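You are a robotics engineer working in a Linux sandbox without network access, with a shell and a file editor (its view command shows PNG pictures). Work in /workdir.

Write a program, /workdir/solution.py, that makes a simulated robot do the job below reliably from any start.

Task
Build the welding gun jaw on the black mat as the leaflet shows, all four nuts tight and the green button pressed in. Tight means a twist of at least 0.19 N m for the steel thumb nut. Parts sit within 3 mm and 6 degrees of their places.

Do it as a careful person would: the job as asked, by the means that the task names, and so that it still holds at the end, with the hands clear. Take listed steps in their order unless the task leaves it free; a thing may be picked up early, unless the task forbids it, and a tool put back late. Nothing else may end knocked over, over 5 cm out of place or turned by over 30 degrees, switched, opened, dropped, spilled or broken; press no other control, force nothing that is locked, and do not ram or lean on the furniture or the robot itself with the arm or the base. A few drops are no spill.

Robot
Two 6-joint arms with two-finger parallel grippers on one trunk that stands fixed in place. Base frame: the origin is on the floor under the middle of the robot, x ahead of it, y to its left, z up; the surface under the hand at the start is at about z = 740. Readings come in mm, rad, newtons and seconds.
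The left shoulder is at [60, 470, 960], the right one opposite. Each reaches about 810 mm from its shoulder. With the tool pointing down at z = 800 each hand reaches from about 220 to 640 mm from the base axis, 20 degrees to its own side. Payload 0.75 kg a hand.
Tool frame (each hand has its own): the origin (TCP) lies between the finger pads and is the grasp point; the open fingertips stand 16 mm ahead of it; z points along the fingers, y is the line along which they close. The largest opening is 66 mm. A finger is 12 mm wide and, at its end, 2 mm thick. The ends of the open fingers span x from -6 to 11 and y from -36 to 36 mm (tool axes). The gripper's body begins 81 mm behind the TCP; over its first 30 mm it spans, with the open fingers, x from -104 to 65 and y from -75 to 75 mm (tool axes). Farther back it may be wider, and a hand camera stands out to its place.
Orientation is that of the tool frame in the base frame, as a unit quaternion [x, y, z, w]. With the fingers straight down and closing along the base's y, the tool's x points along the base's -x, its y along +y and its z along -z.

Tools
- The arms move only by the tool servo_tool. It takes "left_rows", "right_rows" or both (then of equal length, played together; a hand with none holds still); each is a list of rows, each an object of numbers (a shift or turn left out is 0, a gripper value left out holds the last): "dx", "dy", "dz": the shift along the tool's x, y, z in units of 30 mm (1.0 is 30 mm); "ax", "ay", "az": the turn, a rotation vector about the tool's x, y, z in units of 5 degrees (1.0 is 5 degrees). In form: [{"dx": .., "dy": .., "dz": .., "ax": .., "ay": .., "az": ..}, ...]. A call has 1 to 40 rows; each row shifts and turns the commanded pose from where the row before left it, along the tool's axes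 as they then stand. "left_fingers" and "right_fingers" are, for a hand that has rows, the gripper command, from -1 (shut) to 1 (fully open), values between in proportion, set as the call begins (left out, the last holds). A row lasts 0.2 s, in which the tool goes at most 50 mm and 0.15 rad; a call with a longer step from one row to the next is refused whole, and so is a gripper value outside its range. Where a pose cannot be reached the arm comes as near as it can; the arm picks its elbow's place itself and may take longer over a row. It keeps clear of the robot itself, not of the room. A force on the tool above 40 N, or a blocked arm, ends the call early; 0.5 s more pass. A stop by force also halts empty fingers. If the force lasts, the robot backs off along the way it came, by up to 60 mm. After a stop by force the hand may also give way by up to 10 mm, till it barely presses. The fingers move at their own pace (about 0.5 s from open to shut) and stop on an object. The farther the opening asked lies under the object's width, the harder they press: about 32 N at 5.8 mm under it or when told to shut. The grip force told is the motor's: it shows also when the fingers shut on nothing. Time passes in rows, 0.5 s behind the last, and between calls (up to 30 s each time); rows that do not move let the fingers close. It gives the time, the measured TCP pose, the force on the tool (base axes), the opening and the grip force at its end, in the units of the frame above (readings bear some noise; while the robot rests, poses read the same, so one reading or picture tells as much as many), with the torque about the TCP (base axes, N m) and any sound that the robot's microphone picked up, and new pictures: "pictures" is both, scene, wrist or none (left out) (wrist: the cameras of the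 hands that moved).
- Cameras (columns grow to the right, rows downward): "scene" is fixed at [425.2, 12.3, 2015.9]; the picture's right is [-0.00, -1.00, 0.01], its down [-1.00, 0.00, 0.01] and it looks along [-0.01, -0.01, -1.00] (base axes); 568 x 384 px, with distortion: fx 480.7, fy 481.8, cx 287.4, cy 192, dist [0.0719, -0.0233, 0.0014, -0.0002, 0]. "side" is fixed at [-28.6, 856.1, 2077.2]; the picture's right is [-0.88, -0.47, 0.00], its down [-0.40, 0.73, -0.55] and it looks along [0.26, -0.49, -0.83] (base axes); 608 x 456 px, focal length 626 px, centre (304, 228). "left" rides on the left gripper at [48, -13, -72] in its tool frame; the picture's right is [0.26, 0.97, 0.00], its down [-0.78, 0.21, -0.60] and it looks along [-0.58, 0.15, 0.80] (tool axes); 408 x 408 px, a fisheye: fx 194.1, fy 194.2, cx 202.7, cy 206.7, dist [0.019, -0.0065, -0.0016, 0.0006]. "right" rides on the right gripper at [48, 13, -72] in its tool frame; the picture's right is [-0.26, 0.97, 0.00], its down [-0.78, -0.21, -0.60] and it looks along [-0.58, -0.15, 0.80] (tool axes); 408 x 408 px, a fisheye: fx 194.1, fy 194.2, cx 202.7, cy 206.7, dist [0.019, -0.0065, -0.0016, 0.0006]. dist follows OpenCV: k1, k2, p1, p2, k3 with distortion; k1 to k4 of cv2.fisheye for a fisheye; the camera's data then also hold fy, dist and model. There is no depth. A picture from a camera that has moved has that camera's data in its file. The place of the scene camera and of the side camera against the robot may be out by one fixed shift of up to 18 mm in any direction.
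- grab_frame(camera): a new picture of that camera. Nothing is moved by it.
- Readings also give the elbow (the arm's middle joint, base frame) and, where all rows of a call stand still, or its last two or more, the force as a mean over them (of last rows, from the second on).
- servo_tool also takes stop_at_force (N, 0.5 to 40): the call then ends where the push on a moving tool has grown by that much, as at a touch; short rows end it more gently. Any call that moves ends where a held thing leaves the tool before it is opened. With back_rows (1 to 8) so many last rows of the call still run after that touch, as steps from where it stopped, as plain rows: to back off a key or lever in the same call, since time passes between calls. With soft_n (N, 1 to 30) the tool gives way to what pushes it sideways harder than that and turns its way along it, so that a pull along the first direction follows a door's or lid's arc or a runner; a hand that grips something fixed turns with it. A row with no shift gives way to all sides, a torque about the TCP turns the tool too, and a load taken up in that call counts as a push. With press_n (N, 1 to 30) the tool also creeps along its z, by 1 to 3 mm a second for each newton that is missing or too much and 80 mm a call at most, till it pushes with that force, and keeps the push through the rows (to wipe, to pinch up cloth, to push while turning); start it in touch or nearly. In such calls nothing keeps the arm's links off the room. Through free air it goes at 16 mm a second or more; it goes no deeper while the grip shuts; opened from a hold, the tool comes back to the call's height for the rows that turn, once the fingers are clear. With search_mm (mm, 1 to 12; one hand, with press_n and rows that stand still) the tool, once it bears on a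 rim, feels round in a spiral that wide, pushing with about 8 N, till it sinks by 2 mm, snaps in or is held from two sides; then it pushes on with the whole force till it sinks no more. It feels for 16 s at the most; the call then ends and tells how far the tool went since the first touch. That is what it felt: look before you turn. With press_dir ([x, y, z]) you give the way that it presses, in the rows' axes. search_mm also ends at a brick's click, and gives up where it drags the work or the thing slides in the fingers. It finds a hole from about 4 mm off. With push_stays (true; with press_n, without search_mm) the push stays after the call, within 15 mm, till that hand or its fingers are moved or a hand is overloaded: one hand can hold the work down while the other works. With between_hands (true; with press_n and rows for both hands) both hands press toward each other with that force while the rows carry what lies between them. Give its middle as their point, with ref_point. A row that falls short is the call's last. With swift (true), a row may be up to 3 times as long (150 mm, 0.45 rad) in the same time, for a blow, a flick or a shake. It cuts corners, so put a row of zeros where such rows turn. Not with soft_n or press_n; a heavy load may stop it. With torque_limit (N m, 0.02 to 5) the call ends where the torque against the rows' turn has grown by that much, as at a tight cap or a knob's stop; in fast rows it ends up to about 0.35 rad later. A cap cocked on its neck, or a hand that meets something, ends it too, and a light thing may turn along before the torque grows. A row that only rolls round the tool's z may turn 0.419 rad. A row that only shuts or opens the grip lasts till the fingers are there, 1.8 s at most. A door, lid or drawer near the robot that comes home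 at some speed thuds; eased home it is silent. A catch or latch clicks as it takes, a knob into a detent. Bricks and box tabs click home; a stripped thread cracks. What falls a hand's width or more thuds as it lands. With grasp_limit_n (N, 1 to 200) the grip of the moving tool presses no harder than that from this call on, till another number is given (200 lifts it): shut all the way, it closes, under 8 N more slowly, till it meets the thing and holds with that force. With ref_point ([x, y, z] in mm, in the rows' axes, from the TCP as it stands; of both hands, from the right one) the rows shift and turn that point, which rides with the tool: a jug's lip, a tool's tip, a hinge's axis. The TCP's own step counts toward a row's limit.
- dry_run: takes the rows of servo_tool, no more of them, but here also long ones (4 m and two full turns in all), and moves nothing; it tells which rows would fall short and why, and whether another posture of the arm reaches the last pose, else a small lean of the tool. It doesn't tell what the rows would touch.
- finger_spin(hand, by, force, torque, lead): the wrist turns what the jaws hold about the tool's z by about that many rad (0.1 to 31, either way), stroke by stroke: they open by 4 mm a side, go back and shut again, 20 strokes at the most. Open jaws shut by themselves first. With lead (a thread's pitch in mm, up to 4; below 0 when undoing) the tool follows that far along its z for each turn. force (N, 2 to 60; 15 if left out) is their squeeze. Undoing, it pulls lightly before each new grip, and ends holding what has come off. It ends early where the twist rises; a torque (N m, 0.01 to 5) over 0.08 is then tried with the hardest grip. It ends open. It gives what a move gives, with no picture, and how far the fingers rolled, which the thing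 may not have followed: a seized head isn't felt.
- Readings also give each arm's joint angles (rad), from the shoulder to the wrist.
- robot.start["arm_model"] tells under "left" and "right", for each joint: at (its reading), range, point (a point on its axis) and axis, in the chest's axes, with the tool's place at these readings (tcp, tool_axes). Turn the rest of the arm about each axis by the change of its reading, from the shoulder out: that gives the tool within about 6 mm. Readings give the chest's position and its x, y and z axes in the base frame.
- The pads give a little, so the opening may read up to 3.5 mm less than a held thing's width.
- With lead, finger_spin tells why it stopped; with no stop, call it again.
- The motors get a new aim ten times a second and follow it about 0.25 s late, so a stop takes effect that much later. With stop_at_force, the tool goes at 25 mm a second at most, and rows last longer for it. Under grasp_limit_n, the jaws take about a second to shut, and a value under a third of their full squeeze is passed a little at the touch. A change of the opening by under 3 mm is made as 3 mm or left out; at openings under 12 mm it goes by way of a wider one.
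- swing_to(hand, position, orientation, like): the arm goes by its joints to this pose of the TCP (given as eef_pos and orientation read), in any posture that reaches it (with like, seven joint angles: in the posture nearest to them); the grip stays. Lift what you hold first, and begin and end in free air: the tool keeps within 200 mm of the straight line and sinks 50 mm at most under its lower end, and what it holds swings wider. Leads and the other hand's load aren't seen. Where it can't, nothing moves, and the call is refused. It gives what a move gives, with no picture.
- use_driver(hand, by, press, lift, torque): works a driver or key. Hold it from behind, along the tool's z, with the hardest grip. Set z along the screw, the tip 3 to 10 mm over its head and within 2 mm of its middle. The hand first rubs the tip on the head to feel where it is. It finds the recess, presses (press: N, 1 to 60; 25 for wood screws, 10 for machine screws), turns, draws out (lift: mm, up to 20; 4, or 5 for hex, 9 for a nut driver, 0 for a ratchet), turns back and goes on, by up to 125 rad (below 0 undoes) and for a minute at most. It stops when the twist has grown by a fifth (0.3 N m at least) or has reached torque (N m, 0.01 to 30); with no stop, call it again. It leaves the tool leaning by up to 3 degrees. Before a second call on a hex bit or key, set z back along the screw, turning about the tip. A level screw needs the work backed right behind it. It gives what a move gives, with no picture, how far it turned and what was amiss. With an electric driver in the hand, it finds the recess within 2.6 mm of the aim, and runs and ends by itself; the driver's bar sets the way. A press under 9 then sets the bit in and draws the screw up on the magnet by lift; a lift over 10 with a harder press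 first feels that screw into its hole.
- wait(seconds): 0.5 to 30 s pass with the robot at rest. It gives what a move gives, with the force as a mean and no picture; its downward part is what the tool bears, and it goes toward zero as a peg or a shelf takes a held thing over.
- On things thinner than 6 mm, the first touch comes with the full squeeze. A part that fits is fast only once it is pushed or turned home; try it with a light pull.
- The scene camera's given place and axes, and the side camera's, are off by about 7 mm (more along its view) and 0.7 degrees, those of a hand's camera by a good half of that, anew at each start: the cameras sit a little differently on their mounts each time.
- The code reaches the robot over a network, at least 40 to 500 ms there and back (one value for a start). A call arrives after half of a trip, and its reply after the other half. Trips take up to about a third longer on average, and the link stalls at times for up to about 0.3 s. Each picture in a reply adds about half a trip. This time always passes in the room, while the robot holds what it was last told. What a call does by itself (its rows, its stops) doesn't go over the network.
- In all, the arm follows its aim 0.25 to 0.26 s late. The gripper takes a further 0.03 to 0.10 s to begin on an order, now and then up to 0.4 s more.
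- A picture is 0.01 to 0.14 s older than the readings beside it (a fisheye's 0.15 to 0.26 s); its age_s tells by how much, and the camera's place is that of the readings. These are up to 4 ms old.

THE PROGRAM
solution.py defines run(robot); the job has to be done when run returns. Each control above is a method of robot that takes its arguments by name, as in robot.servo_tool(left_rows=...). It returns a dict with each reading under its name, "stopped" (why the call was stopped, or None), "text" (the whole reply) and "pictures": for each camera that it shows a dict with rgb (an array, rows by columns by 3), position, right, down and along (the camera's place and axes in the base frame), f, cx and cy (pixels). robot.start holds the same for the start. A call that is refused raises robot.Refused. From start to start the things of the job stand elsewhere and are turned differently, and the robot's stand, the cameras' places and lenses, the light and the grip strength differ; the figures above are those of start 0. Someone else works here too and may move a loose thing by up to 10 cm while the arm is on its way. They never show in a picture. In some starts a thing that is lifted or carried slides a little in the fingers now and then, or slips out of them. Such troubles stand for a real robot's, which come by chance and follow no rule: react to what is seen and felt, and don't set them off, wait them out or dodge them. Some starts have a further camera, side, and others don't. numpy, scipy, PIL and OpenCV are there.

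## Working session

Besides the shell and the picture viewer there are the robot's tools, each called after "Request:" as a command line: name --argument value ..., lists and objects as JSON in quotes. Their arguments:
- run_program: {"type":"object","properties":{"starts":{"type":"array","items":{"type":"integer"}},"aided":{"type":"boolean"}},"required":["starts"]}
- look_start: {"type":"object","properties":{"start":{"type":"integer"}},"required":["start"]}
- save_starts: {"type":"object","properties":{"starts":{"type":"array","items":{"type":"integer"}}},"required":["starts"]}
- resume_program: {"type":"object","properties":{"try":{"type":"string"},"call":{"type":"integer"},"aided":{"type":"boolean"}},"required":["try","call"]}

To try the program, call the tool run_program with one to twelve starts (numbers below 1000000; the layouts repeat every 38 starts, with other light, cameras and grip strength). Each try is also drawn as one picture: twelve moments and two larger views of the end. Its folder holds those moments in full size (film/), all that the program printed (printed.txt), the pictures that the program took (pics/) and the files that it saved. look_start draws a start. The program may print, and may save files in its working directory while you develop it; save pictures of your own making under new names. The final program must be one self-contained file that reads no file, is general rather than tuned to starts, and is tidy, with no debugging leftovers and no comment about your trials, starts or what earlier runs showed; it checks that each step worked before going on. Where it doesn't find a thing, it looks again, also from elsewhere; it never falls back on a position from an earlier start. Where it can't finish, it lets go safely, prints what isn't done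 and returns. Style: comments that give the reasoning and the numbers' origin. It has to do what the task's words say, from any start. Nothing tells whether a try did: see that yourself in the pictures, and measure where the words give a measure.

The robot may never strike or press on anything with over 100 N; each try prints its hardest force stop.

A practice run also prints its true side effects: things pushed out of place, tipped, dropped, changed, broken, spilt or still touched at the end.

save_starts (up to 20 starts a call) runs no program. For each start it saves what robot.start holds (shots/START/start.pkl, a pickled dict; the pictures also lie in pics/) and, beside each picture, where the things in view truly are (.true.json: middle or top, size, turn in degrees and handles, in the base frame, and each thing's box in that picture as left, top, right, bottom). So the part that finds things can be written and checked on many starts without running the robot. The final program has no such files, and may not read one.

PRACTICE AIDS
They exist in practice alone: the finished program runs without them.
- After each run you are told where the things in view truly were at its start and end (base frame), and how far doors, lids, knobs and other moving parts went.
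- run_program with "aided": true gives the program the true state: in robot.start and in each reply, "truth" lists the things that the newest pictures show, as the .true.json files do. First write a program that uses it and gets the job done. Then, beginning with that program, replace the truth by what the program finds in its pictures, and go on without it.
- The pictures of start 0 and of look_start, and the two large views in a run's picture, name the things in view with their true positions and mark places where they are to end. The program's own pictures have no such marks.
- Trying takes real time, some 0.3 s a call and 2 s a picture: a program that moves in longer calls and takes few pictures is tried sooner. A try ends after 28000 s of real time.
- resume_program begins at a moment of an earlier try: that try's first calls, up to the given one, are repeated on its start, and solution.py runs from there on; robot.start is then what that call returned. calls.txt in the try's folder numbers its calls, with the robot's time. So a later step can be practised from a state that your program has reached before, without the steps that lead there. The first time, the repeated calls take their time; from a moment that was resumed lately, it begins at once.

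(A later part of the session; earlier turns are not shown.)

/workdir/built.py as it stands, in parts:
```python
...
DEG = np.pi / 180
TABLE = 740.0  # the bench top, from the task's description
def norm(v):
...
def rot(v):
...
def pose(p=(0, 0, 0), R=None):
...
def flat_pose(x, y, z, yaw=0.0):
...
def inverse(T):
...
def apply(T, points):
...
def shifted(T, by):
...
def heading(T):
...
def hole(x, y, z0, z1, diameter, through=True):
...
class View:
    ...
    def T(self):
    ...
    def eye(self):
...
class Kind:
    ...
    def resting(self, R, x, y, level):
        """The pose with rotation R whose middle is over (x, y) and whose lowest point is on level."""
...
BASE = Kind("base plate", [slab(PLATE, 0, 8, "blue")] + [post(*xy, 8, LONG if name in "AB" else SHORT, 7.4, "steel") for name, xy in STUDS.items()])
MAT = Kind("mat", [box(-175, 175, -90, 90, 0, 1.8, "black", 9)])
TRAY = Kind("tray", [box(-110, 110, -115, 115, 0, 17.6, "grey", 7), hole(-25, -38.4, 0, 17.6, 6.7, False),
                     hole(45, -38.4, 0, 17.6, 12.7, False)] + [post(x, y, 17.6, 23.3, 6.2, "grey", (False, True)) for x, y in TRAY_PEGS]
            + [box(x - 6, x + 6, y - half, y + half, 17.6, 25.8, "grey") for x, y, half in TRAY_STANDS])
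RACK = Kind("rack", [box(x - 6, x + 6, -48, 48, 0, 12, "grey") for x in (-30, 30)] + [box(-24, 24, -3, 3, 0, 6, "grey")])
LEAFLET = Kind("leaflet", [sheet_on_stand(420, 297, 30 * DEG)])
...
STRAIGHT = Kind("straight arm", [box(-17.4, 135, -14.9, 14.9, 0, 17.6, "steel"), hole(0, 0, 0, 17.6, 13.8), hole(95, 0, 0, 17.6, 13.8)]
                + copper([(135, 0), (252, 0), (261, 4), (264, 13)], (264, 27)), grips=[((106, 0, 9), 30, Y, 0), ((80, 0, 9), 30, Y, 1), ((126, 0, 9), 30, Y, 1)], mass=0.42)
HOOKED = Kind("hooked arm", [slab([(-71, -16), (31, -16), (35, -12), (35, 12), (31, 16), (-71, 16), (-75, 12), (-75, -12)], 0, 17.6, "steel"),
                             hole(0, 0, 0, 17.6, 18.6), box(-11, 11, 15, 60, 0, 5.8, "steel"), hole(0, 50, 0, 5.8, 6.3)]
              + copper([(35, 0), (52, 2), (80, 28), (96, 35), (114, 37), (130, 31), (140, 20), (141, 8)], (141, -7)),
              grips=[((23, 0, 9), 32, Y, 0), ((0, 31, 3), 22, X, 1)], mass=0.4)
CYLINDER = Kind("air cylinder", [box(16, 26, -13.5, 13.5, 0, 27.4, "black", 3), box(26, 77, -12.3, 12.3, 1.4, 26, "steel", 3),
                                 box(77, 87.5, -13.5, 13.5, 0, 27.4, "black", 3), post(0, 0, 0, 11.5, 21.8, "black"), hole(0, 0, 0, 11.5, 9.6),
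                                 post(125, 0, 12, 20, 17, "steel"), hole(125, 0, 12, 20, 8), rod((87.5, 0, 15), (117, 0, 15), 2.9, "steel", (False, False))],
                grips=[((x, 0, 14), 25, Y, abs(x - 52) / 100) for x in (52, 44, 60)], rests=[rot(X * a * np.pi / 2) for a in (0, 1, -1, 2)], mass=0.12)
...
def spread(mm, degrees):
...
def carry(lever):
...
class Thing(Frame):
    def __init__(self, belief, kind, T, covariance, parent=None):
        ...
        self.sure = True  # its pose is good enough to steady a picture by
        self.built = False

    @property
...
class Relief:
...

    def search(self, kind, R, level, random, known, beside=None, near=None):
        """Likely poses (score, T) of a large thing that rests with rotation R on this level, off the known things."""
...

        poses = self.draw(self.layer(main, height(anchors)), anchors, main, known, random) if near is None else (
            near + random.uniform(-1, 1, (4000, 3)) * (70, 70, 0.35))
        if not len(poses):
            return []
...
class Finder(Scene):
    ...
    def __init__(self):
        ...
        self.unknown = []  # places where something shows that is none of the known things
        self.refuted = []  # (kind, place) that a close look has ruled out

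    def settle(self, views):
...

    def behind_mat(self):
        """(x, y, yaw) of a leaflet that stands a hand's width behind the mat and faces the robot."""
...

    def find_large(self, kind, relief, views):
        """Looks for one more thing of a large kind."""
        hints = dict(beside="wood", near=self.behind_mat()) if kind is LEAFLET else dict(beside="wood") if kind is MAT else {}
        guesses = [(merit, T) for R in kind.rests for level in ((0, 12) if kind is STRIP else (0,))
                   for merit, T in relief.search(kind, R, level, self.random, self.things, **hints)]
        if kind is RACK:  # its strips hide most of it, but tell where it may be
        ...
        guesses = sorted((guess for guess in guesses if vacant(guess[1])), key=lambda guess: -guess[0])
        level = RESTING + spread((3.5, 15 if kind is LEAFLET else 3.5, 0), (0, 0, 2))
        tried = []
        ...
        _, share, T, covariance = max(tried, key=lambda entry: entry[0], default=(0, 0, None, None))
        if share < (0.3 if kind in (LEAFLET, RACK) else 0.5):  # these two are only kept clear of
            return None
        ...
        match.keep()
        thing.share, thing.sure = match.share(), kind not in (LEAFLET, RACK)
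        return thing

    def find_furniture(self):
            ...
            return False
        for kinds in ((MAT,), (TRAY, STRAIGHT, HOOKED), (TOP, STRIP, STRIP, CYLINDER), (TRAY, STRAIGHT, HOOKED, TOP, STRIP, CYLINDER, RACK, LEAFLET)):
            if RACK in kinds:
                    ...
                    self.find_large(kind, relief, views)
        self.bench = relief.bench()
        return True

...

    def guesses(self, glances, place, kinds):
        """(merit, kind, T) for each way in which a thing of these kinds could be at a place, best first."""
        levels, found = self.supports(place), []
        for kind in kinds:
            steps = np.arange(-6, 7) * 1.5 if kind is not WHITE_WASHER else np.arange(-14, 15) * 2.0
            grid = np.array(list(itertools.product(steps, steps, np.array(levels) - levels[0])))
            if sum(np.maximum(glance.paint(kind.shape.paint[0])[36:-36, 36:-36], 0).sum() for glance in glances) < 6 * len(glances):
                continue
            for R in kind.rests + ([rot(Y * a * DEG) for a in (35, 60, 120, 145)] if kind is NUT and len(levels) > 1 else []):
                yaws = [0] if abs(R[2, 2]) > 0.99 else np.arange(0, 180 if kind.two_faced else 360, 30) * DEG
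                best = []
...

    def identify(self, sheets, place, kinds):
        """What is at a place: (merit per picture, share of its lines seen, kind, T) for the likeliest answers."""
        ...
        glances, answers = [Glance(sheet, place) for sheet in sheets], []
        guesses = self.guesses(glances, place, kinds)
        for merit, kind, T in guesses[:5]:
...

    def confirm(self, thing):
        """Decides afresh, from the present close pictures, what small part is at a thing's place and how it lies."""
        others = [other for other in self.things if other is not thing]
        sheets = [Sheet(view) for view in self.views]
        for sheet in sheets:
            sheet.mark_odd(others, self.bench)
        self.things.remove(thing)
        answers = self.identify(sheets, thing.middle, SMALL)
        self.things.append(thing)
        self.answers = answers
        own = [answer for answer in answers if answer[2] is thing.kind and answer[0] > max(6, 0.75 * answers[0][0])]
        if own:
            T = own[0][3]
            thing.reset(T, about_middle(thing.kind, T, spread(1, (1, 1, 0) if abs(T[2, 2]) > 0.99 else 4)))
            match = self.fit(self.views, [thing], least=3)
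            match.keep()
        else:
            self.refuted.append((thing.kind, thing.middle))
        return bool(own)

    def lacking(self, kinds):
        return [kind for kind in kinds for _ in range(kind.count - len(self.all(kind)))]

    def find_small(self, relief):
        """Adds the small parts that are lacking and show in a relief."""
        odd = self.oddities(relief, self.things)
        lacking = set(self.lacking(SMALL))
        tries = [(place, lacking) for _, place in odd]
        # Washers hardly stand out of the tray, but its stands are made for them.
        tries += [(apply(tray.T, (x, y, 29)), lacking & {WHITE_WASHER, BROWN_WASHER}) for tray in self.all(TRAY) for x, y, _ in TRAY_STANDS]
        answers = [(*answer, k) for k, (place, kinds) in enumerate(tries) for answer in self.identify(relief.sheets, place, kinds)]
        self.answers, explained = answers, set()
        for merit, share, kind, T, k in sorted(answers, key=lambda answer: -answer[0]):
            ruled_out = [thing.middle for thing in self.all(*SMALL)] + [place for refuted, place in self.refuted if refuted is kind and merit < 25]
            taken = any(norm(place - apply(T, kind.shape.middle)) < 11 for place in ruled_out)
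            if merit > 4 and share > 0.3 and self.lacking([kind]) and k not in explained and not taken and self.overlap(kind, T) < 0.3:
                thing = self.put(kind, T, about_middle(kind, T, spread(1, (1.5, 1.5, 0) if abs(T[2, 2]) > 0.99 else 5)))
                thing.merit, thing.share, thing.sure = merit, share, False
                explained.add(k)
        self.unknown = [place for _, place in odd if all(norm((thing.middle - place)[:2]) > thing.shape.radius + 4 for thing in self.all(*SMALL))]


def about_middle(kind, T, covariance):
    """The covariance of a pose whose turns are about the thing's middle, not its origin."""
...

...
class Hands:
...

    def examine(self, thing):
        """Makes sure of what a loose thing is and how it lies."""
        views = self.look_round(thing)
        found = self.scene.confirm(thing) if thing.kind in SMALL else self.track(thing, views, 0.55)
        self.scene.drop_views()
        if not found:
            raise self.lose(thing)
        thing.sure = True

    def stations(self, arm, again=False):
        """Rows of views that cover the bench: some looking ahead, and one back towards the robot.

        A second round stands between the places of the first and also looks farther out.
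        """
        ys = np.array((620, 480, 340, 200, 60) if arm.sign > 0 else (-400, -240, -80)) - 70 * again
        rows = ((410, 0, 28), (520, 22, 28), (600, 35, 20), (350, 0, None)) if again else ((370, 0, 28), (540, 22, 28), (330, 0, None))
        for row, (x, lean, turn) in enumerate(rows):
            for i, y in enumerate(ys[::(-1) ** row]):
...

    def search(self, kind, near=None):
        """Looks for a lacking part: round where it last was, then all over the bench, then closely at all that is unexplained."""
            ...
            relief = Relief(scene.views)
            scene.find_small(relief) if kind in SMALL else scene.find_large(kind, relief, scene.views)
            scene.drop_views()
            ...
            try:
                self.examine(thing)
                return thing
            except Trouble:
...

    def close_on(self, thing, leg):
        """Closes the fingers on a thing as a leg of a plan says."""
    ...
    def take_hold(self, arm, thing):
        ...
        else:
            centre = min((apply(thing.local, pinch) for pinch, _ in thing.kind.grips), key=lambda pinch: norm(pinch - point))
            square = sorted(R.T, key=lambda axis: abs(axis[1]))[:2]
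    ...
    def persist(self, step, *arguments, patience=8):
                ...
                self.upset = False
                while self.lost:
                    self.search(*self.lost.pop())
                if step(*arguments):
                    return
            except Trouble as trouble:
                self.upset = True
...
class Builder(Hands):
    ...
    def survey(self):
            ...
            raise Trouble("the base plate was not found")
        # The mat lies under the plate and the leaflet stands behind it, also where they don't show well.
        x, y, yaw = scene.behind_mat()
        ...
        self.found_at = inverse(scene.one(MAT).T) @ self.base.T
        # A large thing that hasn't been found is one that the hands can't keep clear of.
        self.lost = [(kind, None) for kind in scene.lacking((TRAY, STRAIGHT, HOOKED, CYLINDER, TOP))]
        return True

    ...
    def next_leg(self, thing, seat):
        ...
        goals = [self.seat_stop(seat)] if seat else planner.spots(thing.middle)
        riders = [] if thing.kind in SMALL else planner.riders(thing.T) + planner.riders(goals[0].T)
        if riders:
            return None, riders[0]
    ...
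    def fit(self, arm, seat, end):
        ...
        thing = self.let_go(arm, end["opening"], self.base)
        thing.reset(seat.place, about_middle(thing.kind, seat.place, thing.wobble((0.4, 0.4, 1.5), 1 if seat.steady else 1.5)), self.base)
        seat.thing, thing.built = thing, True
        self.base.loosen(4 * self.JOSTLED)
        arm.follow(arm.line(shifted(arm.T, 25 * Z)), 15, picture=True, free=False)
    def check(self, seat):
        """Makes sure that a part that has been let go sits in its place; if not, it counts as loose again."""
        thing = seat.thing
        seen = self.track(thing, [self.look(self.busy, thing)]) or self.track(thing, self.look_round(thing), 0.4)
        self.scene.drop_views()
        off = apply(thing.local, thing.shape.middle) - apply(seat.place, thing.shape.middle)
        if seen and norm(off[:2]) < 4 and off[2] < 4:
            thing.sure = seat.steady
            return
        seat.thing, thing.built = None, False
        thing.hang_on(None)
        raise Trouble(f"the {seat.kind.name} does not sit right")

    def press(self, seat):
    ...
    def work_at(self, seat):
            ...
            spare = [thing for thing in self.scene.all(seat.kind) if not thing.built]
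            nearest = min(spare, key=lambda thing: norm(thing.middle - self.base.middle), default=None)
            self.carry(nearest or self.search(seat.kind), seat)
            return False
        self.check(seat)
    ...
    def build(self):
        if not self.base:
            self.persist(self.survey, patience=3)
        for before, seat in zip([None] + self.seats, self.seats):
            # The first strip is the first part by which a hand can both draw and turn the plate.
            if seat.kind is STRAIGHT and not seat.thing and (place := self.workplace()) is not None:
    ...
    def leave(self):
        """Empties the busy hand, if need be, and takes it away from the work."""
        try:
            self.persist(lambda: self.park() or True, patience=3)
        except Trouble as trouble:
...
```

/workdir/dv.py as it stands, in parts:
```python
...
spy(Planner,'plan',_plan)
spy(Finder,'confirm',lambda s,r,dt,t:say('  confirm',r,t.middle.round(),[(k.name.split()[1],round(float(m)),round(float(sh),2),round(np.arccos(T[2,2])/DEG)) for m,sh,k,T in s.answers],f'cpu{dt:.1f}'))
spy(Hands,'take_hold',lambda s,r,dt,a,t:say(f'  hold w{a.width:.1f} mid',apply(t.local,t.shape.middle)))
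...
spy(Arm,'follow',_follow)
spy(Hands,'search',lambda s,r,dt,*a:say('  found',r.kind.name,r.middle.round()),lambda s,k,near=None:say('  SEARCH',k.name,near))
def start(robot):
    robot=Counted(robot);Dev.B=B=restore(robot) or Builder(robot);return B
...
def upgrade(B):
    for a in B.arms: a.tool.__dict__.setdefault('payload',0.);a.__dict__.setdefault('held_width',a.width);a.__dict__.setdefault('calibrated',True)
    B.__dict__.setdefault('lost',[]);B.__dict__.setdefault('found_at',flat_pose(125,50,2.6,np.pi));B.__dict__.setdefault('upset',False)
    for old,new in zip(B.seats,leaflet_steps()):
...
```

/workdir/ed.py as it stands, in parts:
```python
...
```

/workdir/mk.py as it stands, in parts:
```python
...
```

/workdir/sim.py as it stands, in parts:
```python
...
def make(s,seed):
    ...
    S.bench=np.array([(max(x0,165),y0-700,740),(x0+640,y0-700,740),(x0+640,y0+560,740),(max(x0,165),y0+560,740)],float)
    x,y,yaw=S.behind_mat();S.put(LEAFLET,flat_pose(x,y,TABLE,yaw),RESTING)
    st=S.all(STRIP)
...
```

View /workdir/v/a.png

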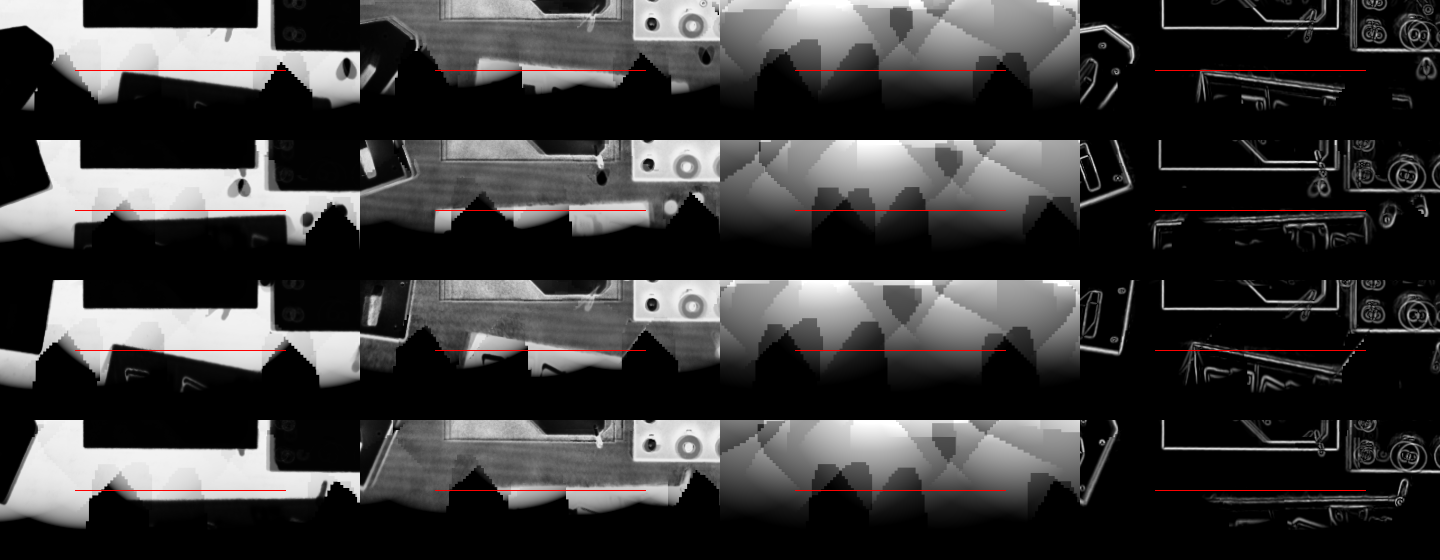

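```bash
cd /workdir; cat > e1.py <<'E'
from ed import *
# leaflet
sub('g','''    def search(self, kind, R, level, random, known, beside=None, near=None):''','''    def search(self, kind, R, level, random, known, beside=None):''')
sub('g','''        poses = self.draw(self.layer(main, height(anchors)), anchors, main, known, random) if near is None else (
            near + random.uniform(-1, 1, (4000, 3)) * (70, 70, 0.35))
''','''        poses = self.draw(self.layer(main, height(anchors)), anchors, main, known, random)
''')
between('g','    def behind_mat(self):','    def find_large(','''    def find_leaflet(self, relief):
        """The leaflet stands about a hand's width behind the mat, where the wood ends along a line of its width."""
        seen = relief.layer("seen", 0)
        wood = 2 * relief.layer("wood", 0) - seen / (seen + 0.1)  # 1 on wood, -1 off it, 0 where no picture shows
        probes = np.add.outer(np.arange(-245, 246, 10), 1j * np.array([-12, -4, 4, 12])).ravel()
        signs = np.where((abs(probes.real) < 210) & (probes.imag > 0), -1, 1)
        best = (self.one(BASE).T @ flat_pose(105, 225, 0))[None, :2, 3]
        best = np.c_[best, heading(self.one(BASE).T)]
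        for width in (1, 0.2, 0.05):
            poses = best[np.arange(9000) % len(best)] + self.random.uniform(-width, width, (9000, 3)) * (70, 190, 0.4)
            cells = ((poses[:, :2] - relief.CORNER) @ (1, 1j) + np.exp(1j * poses[:, 2]) * probes[:, None]).T / Sheet.CELL
            scores = cv2.remap(wood, cells.imag.astype(np.float32), cells.real.astype(np.float32), cv2.INTER_LINEAR) @ signs
            best = poses[np.argsort(-scores)[:10]]
        self.put(LEAFLET, flat_pose(*best[0, :2], TABLE, best[0, 2]), RESTING).sure = False

''')
sub('g','''        hints = dict(beside="wood", near=self.behind_mat()) if kind is LEAFLET else dict(beside="wood") if kind is MAT else {}
''','')
sub('g','self.random, self.things, **hints)]','self.random, self.things, "wood" if kind is MAT else None)]')
sub('g','spread((3.5, 15 if kind is LEAFLET else 3.5, 0), (0, 0, 2))','spread((3.5, 3.5, 0), (0, 0, 2))')
sub('g','(0.3 if kind in (LEAFLET, RACK) else 0.5):  # these two are only kept clear of','(0.3 if kind is RACK else 0.5):  # the rack is only kept clear of')
sub('g','''thing.share, thing.sure = match.share(), kind not in (LEAFLET, RACK)''','''thing.share, thing.sure = match.share(), kind is not RACK''')
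sub('g','STRIP, CYLINDER, RACK, LEAFLET)):','STRIP, CYLINDER, RACK)):')
sub('g','''        self.bench = relief.bench()
''','''        if self.lacking([MAT]):  # it lies under the plate, also where it doesn't show well
            self.put(MAT, self.one(BASE).T @ pose((124.5, 49.5, -2.2)), RESTING).sure = False
        self.find_leaflet(relief)
        self.bench = relief.bench()
''')
between('j',"        # The mat lies under the plate and the leaflet","        scene.find_small(",'')
sub('sim.py',"x,y,yaw=S.behind_mat();S.put(LEAFLET,flat_pose(x,y,TABLE,yaw),RESTING)","S.put(LEAFLET,shifted(base@flat_pose(105,240,0),-2.2*Z),RESTING)")
E
python3 e1.py; cat > t34.py <<'E'
from dev import *
ims=[]
for s in map(int,sys.argv[2:]):
    S,arms,d=big(s);L=S.one(LEAFLET);print(s,apply(inverse(S.one(BASE).T),L.T[:3,3]),round(heading(L.T)/DEG),flush=True)
    R=Relief(S.views);im=cv2.cvtColor(np.clip(R.layer('wood',0)*255,0,255).astype(np.uint8),cv2.COLOR_GRAY2RGB)
    a,b=R.cells(apply(L.T,[(-210,0,0),(210,0,0)]));cv2.line(im,tuple(map(int,a)),tuple(map(int,b)),(255,0,0));ims.append(im[150:,150:580])
vis.save(sys.argv[1],vis.mont(ims,3))
E
(python3 t34.py a 0 1 2 3 4 5 > o1.txt 2>&1 &); sleep 3; python3 t34.py b 6 7 8 9 10 11; sleep 6; cat o1.txt; python3 -c "
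import cv2,numpy as np
cv2.imwrite('v/a.png',np.vstack([cv2.imread('v/a.png'),cv2.imread('v/b.png')]))"
```

```text
6 [120.17 220.66  -2.99] -90
7 [ 12.74 254.83  -2.87] -98
8 [ 80.81 184.43  -4.17] -90
9 [-40.59 240.16  -3.23] -89
10 [139.47 251.33  -3.15] -88
11 [ 36.86 249.62  -3.38] -101
0 [101.63 240.17  -2.96] -88
1 [ 88.1  248.23  -3.26] -91
2 [109.74 203.31  -2.6 ] -89
3 [ 94.12 235.63  -2.83] -87
4 [105.08 215.18  -3.09] -93
5 [-20.44 266.4   -2.82] -105
```

View /workdir/v/a.png

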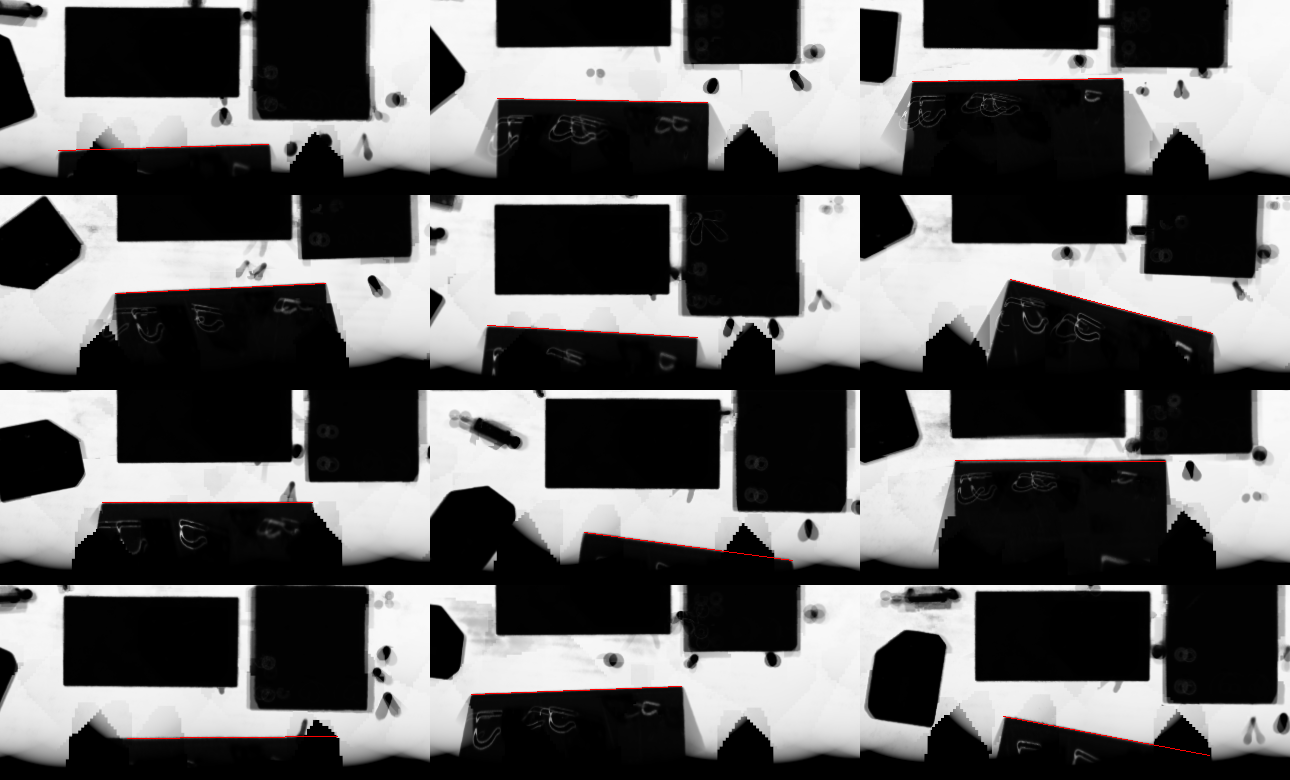

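```bash
cd /workdir; cat > e2.py <<'E'
from ed import *
sub('g','''        best = (self.one(BASE).T @ flat_pose(105, 225, 0))[None, :2, 3]
        best = np.c_[best, heading(self.one(BASE).T)]
''','''        behind = apply(self.one(BASE).T, (105, 225, 0))[:2]
        best = np.r_[behind, heading(self.one(BASE).T)][None]
''')
sub('g','''            best = poses[np.argsort(-scores)[:10]]
''','''            best = poses[np.argsort(0.03 * norm(poses[:, :2] - behind) - scores)[:10]]
''')
sub('g','''        self.refuted = []  # (kind, place) that a close look has ruled out
''','''        self.vacant = []  # places where a close look has found no part
''')
# guesses
sub('g','def guesses(self, glances, place, kinds):','def guesses(self, glances, place, kinds, leaning):')
sub('g','''best first."""
        levels, found''','''best first.

        Those of the kinds in leaning may also lean on an edge or in a hole.
        """
        levels, found''')
sub('g','''            for R in kind.rests + ([rot(Y * a * DEG) for a in (35, 60, 120, 145)] if kind is NUT and len(levels) > 1 else []):
''','''            leans = (32, 60, 120, 148)[:4 - 2 * kind.two_faced] if kind in leaning and len(levels) > 1 else ()
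            for R in kind.rests + [rot(Y * lean * DEG) for lean in leans]:
''')
sub('g','def identify(self, sheets, place, kinds):','def identify(self, sheets, place, kinds, leaning=(NUT,)):')
sub('g','self.guesses(glances, place, kinds)','self.guesses(glances, place, kinds, leaning)')
between('g','    def confirm(self, thing):','    def lacking(','''    def confirm(self, thing):
        """Decides afresh, from the present close pictures, whether a small part is at its place and how it lies.

        If another kind of part is there instead, that one is added.
        """
        others = [other for other in self.things if other is not thing]
        sheets = [Sheet(view) for view in self.views]
        for sheet in sheets:
            sheet.mark_odd(others, self.bench)
        self.things.remove(thing)
        answers = self.identify(sheets, thing.middle, SMALL, SMALL)
        self.answers = answers
        # From this near, a true part shows over 0.7 of its lines, and a chance likeness under 0.5.
        answers = [(merit, kind, T) for merit, share, kind, T in answers if merit > 12 and share > 0.6 and self.has_room(kind, T)]
        self.things.append(thing)
        if not answers:
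            return False
        _, kind, T = next((answer for answer in answers if answer[1] is thing.kind and answer[0] > 0.75 * answers[0][0]), answers[0])
        found = thing if kind is thing.kind else self.put(kind, T, RESTING)
        # The bench's height is known better than a picture tells that of a part on it.
        above = apply(T, kind.shape.cloud)[:, 2].min() - TABLE
        on_bench = abs(above) < 2.5 and self.supports(apply(T, kind.shape.middle)) == [0]
        T = shifted(T, -above * on_bench * Z)
        found.reset(T, about_middle(kind, T, spread((1, 1, 0.3 if on_bench else 1), (1, 1, 0) if abs(T[2, 2]) > 0.99 else 4)))
        if found is not thing:
            self.things.remove(thing)
        if match := self.fit(self.views, [found], least=3):
            match.keep()
        if found is not thing:
            self.things.append(thing)
        found.doubtful = False
        return found is thing

    def has_room(self, kind, T):
        """Whether a small part could be at T among the known things."""
        middle = apply(T, kind.shape.middle)
        return self.overlap(kind, T) < 0.3 and all(norm(thing.middle - middle) > 11 for thing in self.all(*SMALL) if not thing.built)

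''')
between('g',"            ruled_out = [thing.middle","def about_middle(",'''            doubtful = merit < 25 or share < 0.65
            ruled_out = doubtful and any(norm(place - apply(T, kind.shape.middle)) < 14 for place in self.vacant)
            if merit > 4 and share > 0.3 and self.lacking([kind]) and k not in explained and not ruled_out and self.has_room(kind, T):
                thing = self.put(kind, T, about_middle(kind, T, spread(1, (1.5, 1.5, 0) if abs(T[2, 2]) > 0.99 else 5)))
                thing.merit, thing.share, thing.sure, thing.doubtful = merit, share, False, doubtful
                explained.add(k)
        self.unknown = self.unexplained([place for _, place in odd] + self.unknown)

    def unexplained(self, places):
        """Those of places that no small part, close look or earlier one of them accounts for."""
        accounted = [(thing.middle, thing.shape.radius + 4) for thing in self.all(*SMALL) if not thing.doubtful] + [(place, 14) for place in self.vacant]
        left = []
        for place in places:
            if all(norm((place - other)[:2]) > radius for other, radius in accounted):
                left.append(place)
                accounted.append((place, 14))
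        return left


''')
sub('d','''        self.built = False
''','''        self.doubtful = False  # it may be a chance likeness
        self.built = False
''')
between('i','    def examine(self, thing):','    def stations(','''    def examine(self, thing):
        """Makes sure of what a loose thing is and how it lies, and tells whether it is there; if not, it is forgotten."""
        views = self.look_round(thing)
        if thing.kind in SMALL:
            found = self.scene.confirm(thing) or not thing.doubtful and self.track(thing, views, 0.72)
        else:
            found = self.track(thing, views, 0.55)
        self.scene.drop_views()
        thing.sure = True
        if not found and thing.doubtful:
            self.scene.vacant.append(thing.middle)
            self.scene.forget(thing)
        elif not found:
            self.lose(thing)
        return found

''')
between('i','    def search(self, kind, near=None):','    def close_on(','''    def sweep(self, stations, kind):
        """Looks for a kind of thing in pictures from some (arm, pose) stations."""
        scene, ground = self.scene, Ground(self.scene.things)
        scene.drop_views()
        for arm, T in stations:
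            self.travel(arm, T, ground, picture=True, opening=OPEN)
            self.look(arm)
        relief = Relief(scene.views)
        scene.find_small(relief) if kind in SMALL else scene.find_large(kind, relief, scene.views)
        scene.drop_views()

    def search(self, kind, near=None):
        """Looks for one more thing of a kind: round where it last was, closely at what is unexplained, and all over the bench."""
        scene = self.scene
        real = lambda: sum(not thing.doubtful for thing in scene.all(kind))
        known = real()
        rounds = [[(arm, T) for arm in self.arms for T in self.stations(arm, again)] for again in (True, False)]
        if near is None:
            rounds.insert(0, [])
        else:
            arm, scene.vacant = self.nearest_arm(near), []
            places = [near + rot(Z * azimuth(arm.radial(near))) @ (x, y, 0) for x, y in ((-70, -65), (-70, 65), (0, 0), (50, 65), (50, -65))]
            rounds.insert(0, [(arm, self.viewpoint(arm, place, turn * DEG, 30, 125)) for place, turn in zip(places, (25, -25, 0, -35, 35))])
        for k, stations in enumerate(rounds):
            if stations:
                self.sweep(stations, kind)
            if k == 1:  # a small part hardly stands out of the bright arms
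                scene.unknown += [apply(thing.T, (x, 0, 30)) for thing in scene.all(STRAIGHT, HOOKED) if not thing.built
                                  for x in ((0, 30, 60, 90, 120) if thing.kind is STRAIGHT else (-60, -30, 0, 25))]
            for _ in range((8, 20, 8)[k] * (kind in SMALL)):
                scene.unknown = scene.unexplained(scene.unknown)
                doubtful = [thing for thing in scene.all(*SMALL) if thing.doubtful]
                if real() > known or not (doubtful or scene.unknown):
                    break
                if not doubtful:
                    place = scene.unknown.pop(0)
                    doubtful = [scene.put(kind, kind.resting(np.eye(3), *place[:2], place[2] - 8), scene.LOOSE)]
                    doubtful[0].doubtful = True
                self.examine(doubtful[0])
            if real() > known:
                return
        raise Trouble(f"the {kind.name} was not found")

    def take_stock(self):
        """Makes sure that every part is known before any is touched, since the hands can only keep clear of those."""
        scene = self.scene
        for thing in scene.all(*SMALL):
            if thing.doubtful:
                self.examine(thing)
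        self.lost = [(kind, None) for kind in scene.lacking((*MOVABLE, TRAY))]
        return True

    def lose(self, thing):
        self.scene.drop_views()
        self.scene.forget(thing)
        self.lost.append((thing.kind, np.r_[thing.middle[:2], TABLE + 15]))

''')
sub('i','for pinch, _ in thing.kind.grips','for pinch, *_ in thing.kind.grips')
sub('i','''                while self.lost:
                    self.search(*self.lost.pop())
''','''                while self.lost:
                    kind, near = self.lost.pop()
                    if self.scene.lacking([kind]):
                        self.search(kind, near)
''')
sub('j','''        # A large thing that hasn't been found is one that the hands can't keep clear of.
        self.lost = [(kind, None) for kind in scene.lacking((TRAY, STRAIGHT, HOOKED, CYLINDER, TOP))]
''','')
sub('j','''            self.persist(self.survey, patience=3)
''','''            self.persist(self.survey, patience=3)
            self.persist(self.take_stock)
''')
sub('j','''        riders = [] if thing.kind in SMALL else planner.riders(thing.T) + planner.riders(goals[0].T)
''','''        riders = [] if thing.kind in SMALL else [rider for T in [thing.T] + [goal.T for goal in goals[:1]] for rider in planner.riders(T)]
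''')
sub('j','''        self.examine(thing)
        leg, hindrance''','''        if not self.examine(thing):
            return
        leg, hindrance''')
sub('j','''            nearest = min(spare, key=lambda thing: norm(thing.middle - self.base.middle), default=None)
            self.carry(nearest or self.search(seat.kind), seat)
''','''            if spare:
                self.carry(min(spare, key=lambda thing: norm(thing.middle - self.base.middle)), seat)
            else:
                self.search(seat.kind)
''')
between('j',"        thing = seat.thing\n        seen = self.track(thing, [self.look(self.busy","        seat.thing, thing.built = None, False",'''        thing = seat.thing
        # One picture from above can mislead; before the part is taken off again, it is seen from two sides.
        for views, least in ((lambda: [self.look(self.busy, thing)], 0.45), (lambda: self.look_round(thing), 0.4)):
            thing.reset(seat.place, about_middle(thing.kind, seat.place, thing.wobble((0.4, 0.4, 1.5), 1 if seat.steady else 1.5)), self.base)
            seen = self.track(thing, views(), least)
            self.scene.drop_views()
            off = apply(thing.local, thing.shape.middle) - apply(seat.place, thing.shape.middle)
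            if seen and norm(off[:2]) < 4 and off[2] < 4:
                thing.sure = seat.steady
                return
''')
sub('j','''        thing.reset(seat.place, about_middle(thing.kind, seat.place, thing.wobble((0.4, 0.4, 1.5), 1 if seat.steady else 1.5)), self.base)
        seat.thing, thing.built = thing, True
''','''        thing.reset(seat.place, RESTING, self.base)
        seat.thing, thing.built = thing, True
''')
E
python3 e2.py; grep -n "lose(" src/*.py; grep -n "refuted" src/*.py
```

```text
src/i_hands.py:109:            self.lose(thing)
src/i_hands.py:177:    def lose(self, thing):
src/i_hands.py:258:            self.lose(self.let_go(arm, OPEN / 2))
```

```bash
cd /workdir; cat > e3.py <<'E'
from ed import *
sub('i','scene.unknown += [apply(thing.T, (x, 0, 30))','scene.unknown[6:6] = [apply(thing.T, (x, 0, 30))')
sub('i','''                                  for x in ((0, 30''','''                                      for x in ((0, 30''')
sub('j','''        thing = seat.thing
        # One picture''','''        thing, expected = seat.thing, seat.thing.local
        # One picture''')
sub('j','thing.reset(seat.place, about_middle(thing.kind, seat.place, thing.wobble((0.4, 0.4, 1.5), 1 if seat.steady else 1.5)), self.base)','thing.reset(expected, about_middle(thing.kind, expected, thing.wobble((0.4, 0.4, 1.5), 1 if seat.steady else 1.5)), self.base)')
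E
python3 e3.py
cat > t33.py <<'E'
from sim import *
def why(B,thing,seat):
    P=Planner(B.scene,B.arms,thing);G=P.grips(thing.kind)
    print('WHY',thing.kind.name,thing.middle.round(),'tilt',round(np.arccos(thing.T[2,2])/DEG),'yaw',round(heading(thing.T)/DEG),'base',B.base.T[:2,3].round())
    for name,st in (('start',Stop(thing.kind,thing.T)),)+((('goal',B.seat_stop(seat)),) if seat else ()):
        st.rate(B.arms,G,3)
        print(' ',name,'finite by arm',np.isfinite(st.best).sum(1),'of',len(G['T']))
        for a in range(2):
            rows=[]
            for g,k in np.random.default_rng(0).permutation(np.argwhere(np.isfinite(st.costs[a])))[:600]:
                    pts,w=P.fixed.wants(B.arms[a],st.tools[g,k],(G['width'][g],G['width'][g]+7))
                    rows.append((round(float(w.max()),1),round(np.arccos(-st.tools[g,k,2,2])/DEG),pts[w.argmax()].round().astype(int).tolist()))
            if rows: print('    ',a,sorted(rows)[:3])
        if not np.isfinite(st.best).any():
            for a in B.arms:
                sl=a.tool.slack(st.tools)-9*(st.tools[...,2,2]>-np.cos(62*DEG));g,k=np.unravel_index(sl.argmax(),sl.shape);print('     best slack',round(sl.max()/DEG,1),(a.tool.solve(st.tools[g,k])/DEG).round())
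if __name__=='__main__':
  for s in map(int,sys.argv[2:]):
    r=play(s,int(sys.argv[1]),True)
    if r: print(s,end=' ');why(*r)
E
(python3 t33.py 1 7 12 29 31 > o1.txt 2>&1 &); sleep 2; python3 t33.py 1 32 11 16 0; sleep 8; cat o1.txt
```

```text
32 WHY thumb nut [664.  96. 748.] tilt 180 yaw 35 base [455. 120.]
  start finite by arm [33  0] of 240
     0 [(3.4, 45, [559, 124, 801]), (12.8, 38, [574, 136, 780]), (14.1, 38, [562, 150, 779])]
  goal finite by arm [85 40] of 240
     0 [(-16.5, 0, [443, 117, 811]), (-16.5, 0, [449, 131, 811]), (-16.5, 0, [464, 110, 811])]
     1 [(-14.4, 38, [443, 120, 808]), (-14.4, 38, [447, 129, 808]), (-14.3, 38, [457, 107, 808])]
11 WHY handle plate [ 632. -267.  759.] tilt 0 yaw 171 base [460. 200.]
  start finite by arm [  0 133] of 300
     1 [(-20.1, 8, [628, -274, 761]), (-20.1, 8, [632, -253, 761]), (-20.1, 8, [662, -273, 761])]
  goal finite by arm [189   0] of 300
     0 [(-21.0, 0, [504, 113, 803]), (-21.0, 0, [504, 113, 803]), (-20.9, 8, [513, 112, 802])]
16 WHY air cylinder [588. -67. 754.] tilt 0 yaw 94 base [405. 220.]
  start finite by arm [0 0] of 1800
     best slack -19.0 [ -53.   84.   11.   33.  128. -136.]
     best slack -5.1 [23. 71. 38. 48. 64. 90.]
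  goal finite by arm [330   0] of 1800
     0 [(-12.5, 0, [492, 184, 764]), (-12.1, 0, [473, 166, 796]), (-12.1, 0, [473, 166, 796])]
0 [474  19] 0bus:l45 3was:l45 4str:r38 slide-31,-51,-12 **NOSLIDE** 6arm:via 7was:via 10spa:l38 11pin:via 17nut:via 18nut:arc38 19but:viag1.5 15s
7 [460 184] 4str:via slide-45,15,0 8str:via 9cyl:via 11pin:via 12pla:viag1.5,via,via 16nut:via 17nut:via,l38,arc67 18nut:via 18s
12 [505 220] 0bus:l38 4str:via 8str:via 9cyl:via 12pla:via 15nut:via,l38 17nut:arc45 18nut:via,l38 15s
```

```bash
cd /workdir; cat o1.txt | tail -12; python3 -c "
import pickle,numpy as np
s=pickle.load(open('shots/0/start.pkl','rb'))
for j in s['arm_model']['right']['joints']: print(np.degrees(j['range']).round(),j['axis'])
"; cat > t36.py <<'E'
from sim import *
B,thing,seat=play(11,1,True)
P=Planner(B.scene,B.arms,thing);sp=P.spots((thing.middle+B.base.middle)/2)
G=P.grips(TOP)
for s in sp:
    s.rate(B.arms,G);print(apply(s.T,TOP.shape.middle).round(),round(heading(s.T)/DEG),np.isfinite(s.best).sum(1),end=' | ')
im=np.clip((P.ground.heights-740)*8,0,255).astype(np.uint8);im=cv2.cvtColor(im,cv2.COLOR_GRAY2RGB);im[P.ground.heights==740]=(0,60,0)
cv2.polylines(im,[np.rint(B.scene.bench[:,1::-1]-Ground.CORNER[::-1]).astype(np.int32)],True,(255,0,0),2)
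vis.save('a',im[::-2,::-2])
E
python3 t36.py
```

```text
12 [505 220] 0bus:l38 4str:via 8str:via 9cyl:via 12pla:via 15nut:via,l38 17nut:arc45 18nut:via,l38 15s
29 WHY black spacer [686. 106. 749.] tilt 0 yaw -93 base [490. -86.]
  start finite by arm [87  0] of 480
     0 [(6.8, 45, [671, 105, 752]), (7.6, 45, [671, 105, 751]), (7.6, 45, [671, 105, 751])]
  goal finite by arm [  0 240] of 480
     1 [(1.1, 30, [598, -95, 777]), (1.2, 23, [602, -95, 777]), (2.5, 30, [602, -95, 776])]
31 WHY thumb nut [661.  78. 747.] tilt 180 yaw 45 base [489. -76.]
  start finite by arm [28  0] of 240
     0 [(12.0, 45, [669, 102, 746]), (12.9, 45, [669, 101, 746]), (13.0, 45, [668, 101, 745])]
  goal finite by arm [ 7 85] of 240
     0 [(-12.9, 52, [478, -160, 807]), (-12.6, 60, [459, -178, 807]), (-12.6, 60, [476, -158, 807])]
     1 [(-16.5, 0, [457, -173, 811]), (-16.5, 0, [457, -166, 811]), (-16.5, 0, [458, -176, 811])]
[ 542. -227.  759.] 0 [  0 205] | [ 532. -217.  759.] 0 [  0 210] | [502. 633. 759.] 0 [240   0] | [ 551. -246.  759.] 23 [  0 162] | [ 541. -216.  759.] 23 [  0 155] | [461. 634. 759.] 23 [190   0] | [ 549. -246.  759.] 45 [  0 200] | [ 539. -216.  759.] 45 [  0 185] | [569. 624. 759.] 45 [210   0] | [ 548. -247.  759.] 68 [  0 200] | [408. 623. 759.] 68 [300   0] | [ 528. -237.  759.] 68 [  0 215] | [ 547. -248.  759.] 90 [  0 195] | [387. 582. 759.] 90 [220   0] | [ 507. -238.  759.] 90 [  0 227] | [ 506. -239.  759.] 112 [  0 180] | [396. 621. 759.] 112 [200   0] | [ 546. -259.  759.] 112 [  0 170] | [ 516. -241.  759.] 135 [  0 200] | [546. 619. 759.] 135 [225   0] | [ 546. -261.  759.] 135 [  0 209] | [ 547. -252.  759.] 158 [  0 200] | [ 517. -232.  759.] 158 [  0 218] | [547. 618. 759.] 158 [222   0] | [538. 637. 759.] 180 [209   0] | [ 548. -253.  759.] 180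 [  0 195] | [ 528. -213.  759.] 180 [  0 205] | [ 539. -244.  759.] -158 [  0 165] | [529. 616. 759.] -158 [185   0] | [ 549. -264.  759.] -158 [  0 170] | [ 531. -254.  759.] -135 [  0 215] | [ 561. -274.  759.] -135 [  0 195] | [411. 596. 759.] -135 [261   0] | [ 512. -253.  759.] -112 [  0 235] | [ 562. -273.  759.] -112 [  0 200] | [412. 597. 759.] -112 [300   0] | [ 553. -252.  759.] -90 [  0 195] | [413. 618. 759.] -90 [251   0] | [ 513. -232.  759.] -90 [  0 229] | [ 544. -241.  759.] -67 [  0 165] | [564. 609. 759.] -67 [175   0] | [ 554. -261.  759.] -67 [  0 170] | [ 534. -239.  759.] -45 [  0 203] | [544. 611. 759.] -45 [240   0] | [ 564. -269.  759.] -45 [  0 195] | [ 553. -248.  759.] -22 [  0 200] | [ 543. -228.  759.] -22 [  0 200] | [543. 622. 759.] -22 [230   0] | Traceback (most recent call last):
  File "<string>", line 4, in <module>
    for j in s['arm_model']['right']['joints']: print(np.degrees(j['range']).round(),j['axis'])
             ~~~~~~~~~~~~~~~~~~~~~~~^^^^^^^^^^
KeyError: 'joints'
```

View /workdir/v/a.png

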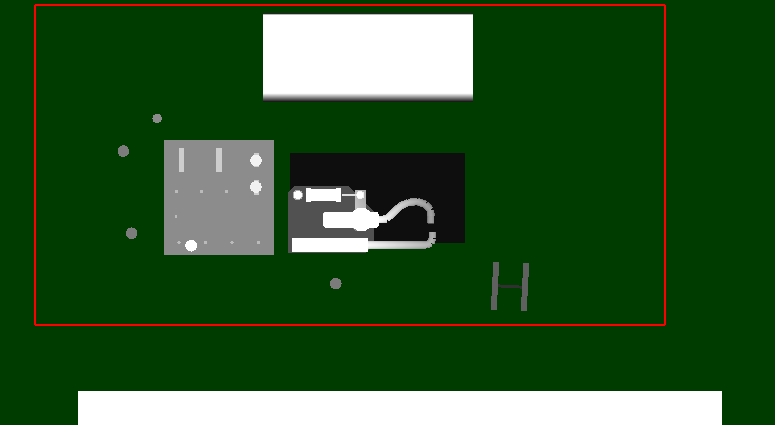

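```bash
cd /workdir; python3 -c "
import pickle,numpy as np
s=pickle.load(open('shots/0/start.pkl','rb'))
a=s['arm_model']['right'];print(type(a),[k for k in a] if isinstance(a,dict) else '')
for j in (a if isinstance(a,list) else list(a.values())[0]): print(np.degrees(j['range']).round(),j['axis']) if isinstance(j,dict) else 0
"
cat > src/k_main.py <<'E'


def run(robot):
    builder = Builder(robot)
    try:
        builder.build()
    except Exception as error:  # whatever it was, the hand must not stay in the work
        builder.upset = True
        print("Giving up:", error)
    builder.leave()
    undone = builder.undone()
    print("Not done: " + ", ".join(undone) if undone else "The jaw is built, its nuts are tight and the button is in.")
E
cat > e4.py <<'E'
from ed import *
sub('j','''        """Empties the busy hand, if need be, and takes it away from the work."""
        try:''','''        """Empties the busy hand, if need be, and takes it away from the work."""
        self.lost = []
        try:''')
sub('dv.py',"say('  found',r.kind.name,r.middle.round())","say('  found',[t.middle.round() for t in s.scene.all(a[0])])")
sub('dv.py',"def start(robot):",'''def _take(s,v,dt,arm,pic):
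    if Dev.survey is not None: Dev.survey.append((arm.side,dict({k:x for k,x in arm.reply.items() if k!='truth'},pictures={arm.side:pic})))
Dev.survey=None
spy(Scene,'take',_take)
def _surveyed(B,r,dt):
    pickle.dump(dict(start={k:v for k,v in B.arms[0].robot.start.items()},log=Dev.survey),open('survey.pkl','wb'));Dev.survey=None
spy(Builder,'survey',_surveyed,lambda B:setattr(Dev,'survey',[]))
def start(robot):''')
sub('dv.py',"B.__dict__.setdefault('lost',[])","B.scene.__dict__.setdefault('vacant',[]);[t.__dict__.setdefault('doubtful',False) for t in B.scene.things];B.__dict__.setdefault('lost',[])")
sub('dv.py',"say('  confirm',r,t.middle.round(),","say('  confirm',t.kind.name,r,t.middle.round(),")
E
python3 e4.py
cat > x11.py <<'E'
def main(robot):
    B=start(robot);t=time.process_time()
    B.persist(B.survey,patience=3);t1=Dev.t;B.persist(B.take_stock);B.persist(lambda:True);checkpoint(B,'stock')
    say([(t.kind.name.split()[-1],t.middle.round().astype(int).tolist(),round(np.arccos(t.T[2,2])/DEG)) for t in B.scene.things])
    print('stock',round(Dev.t-t1),[k.name for k in B.scene.lacking((*MOVABLE,RACK))],len(B.scene.all(*MOVABLE)))
E
python3 mk.py dv.py x11.py
```

```text
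<class 'dict'> ['at', 'range', 'point', 'axis', 'slides', 'tcp', 'tool_axes']
built
```

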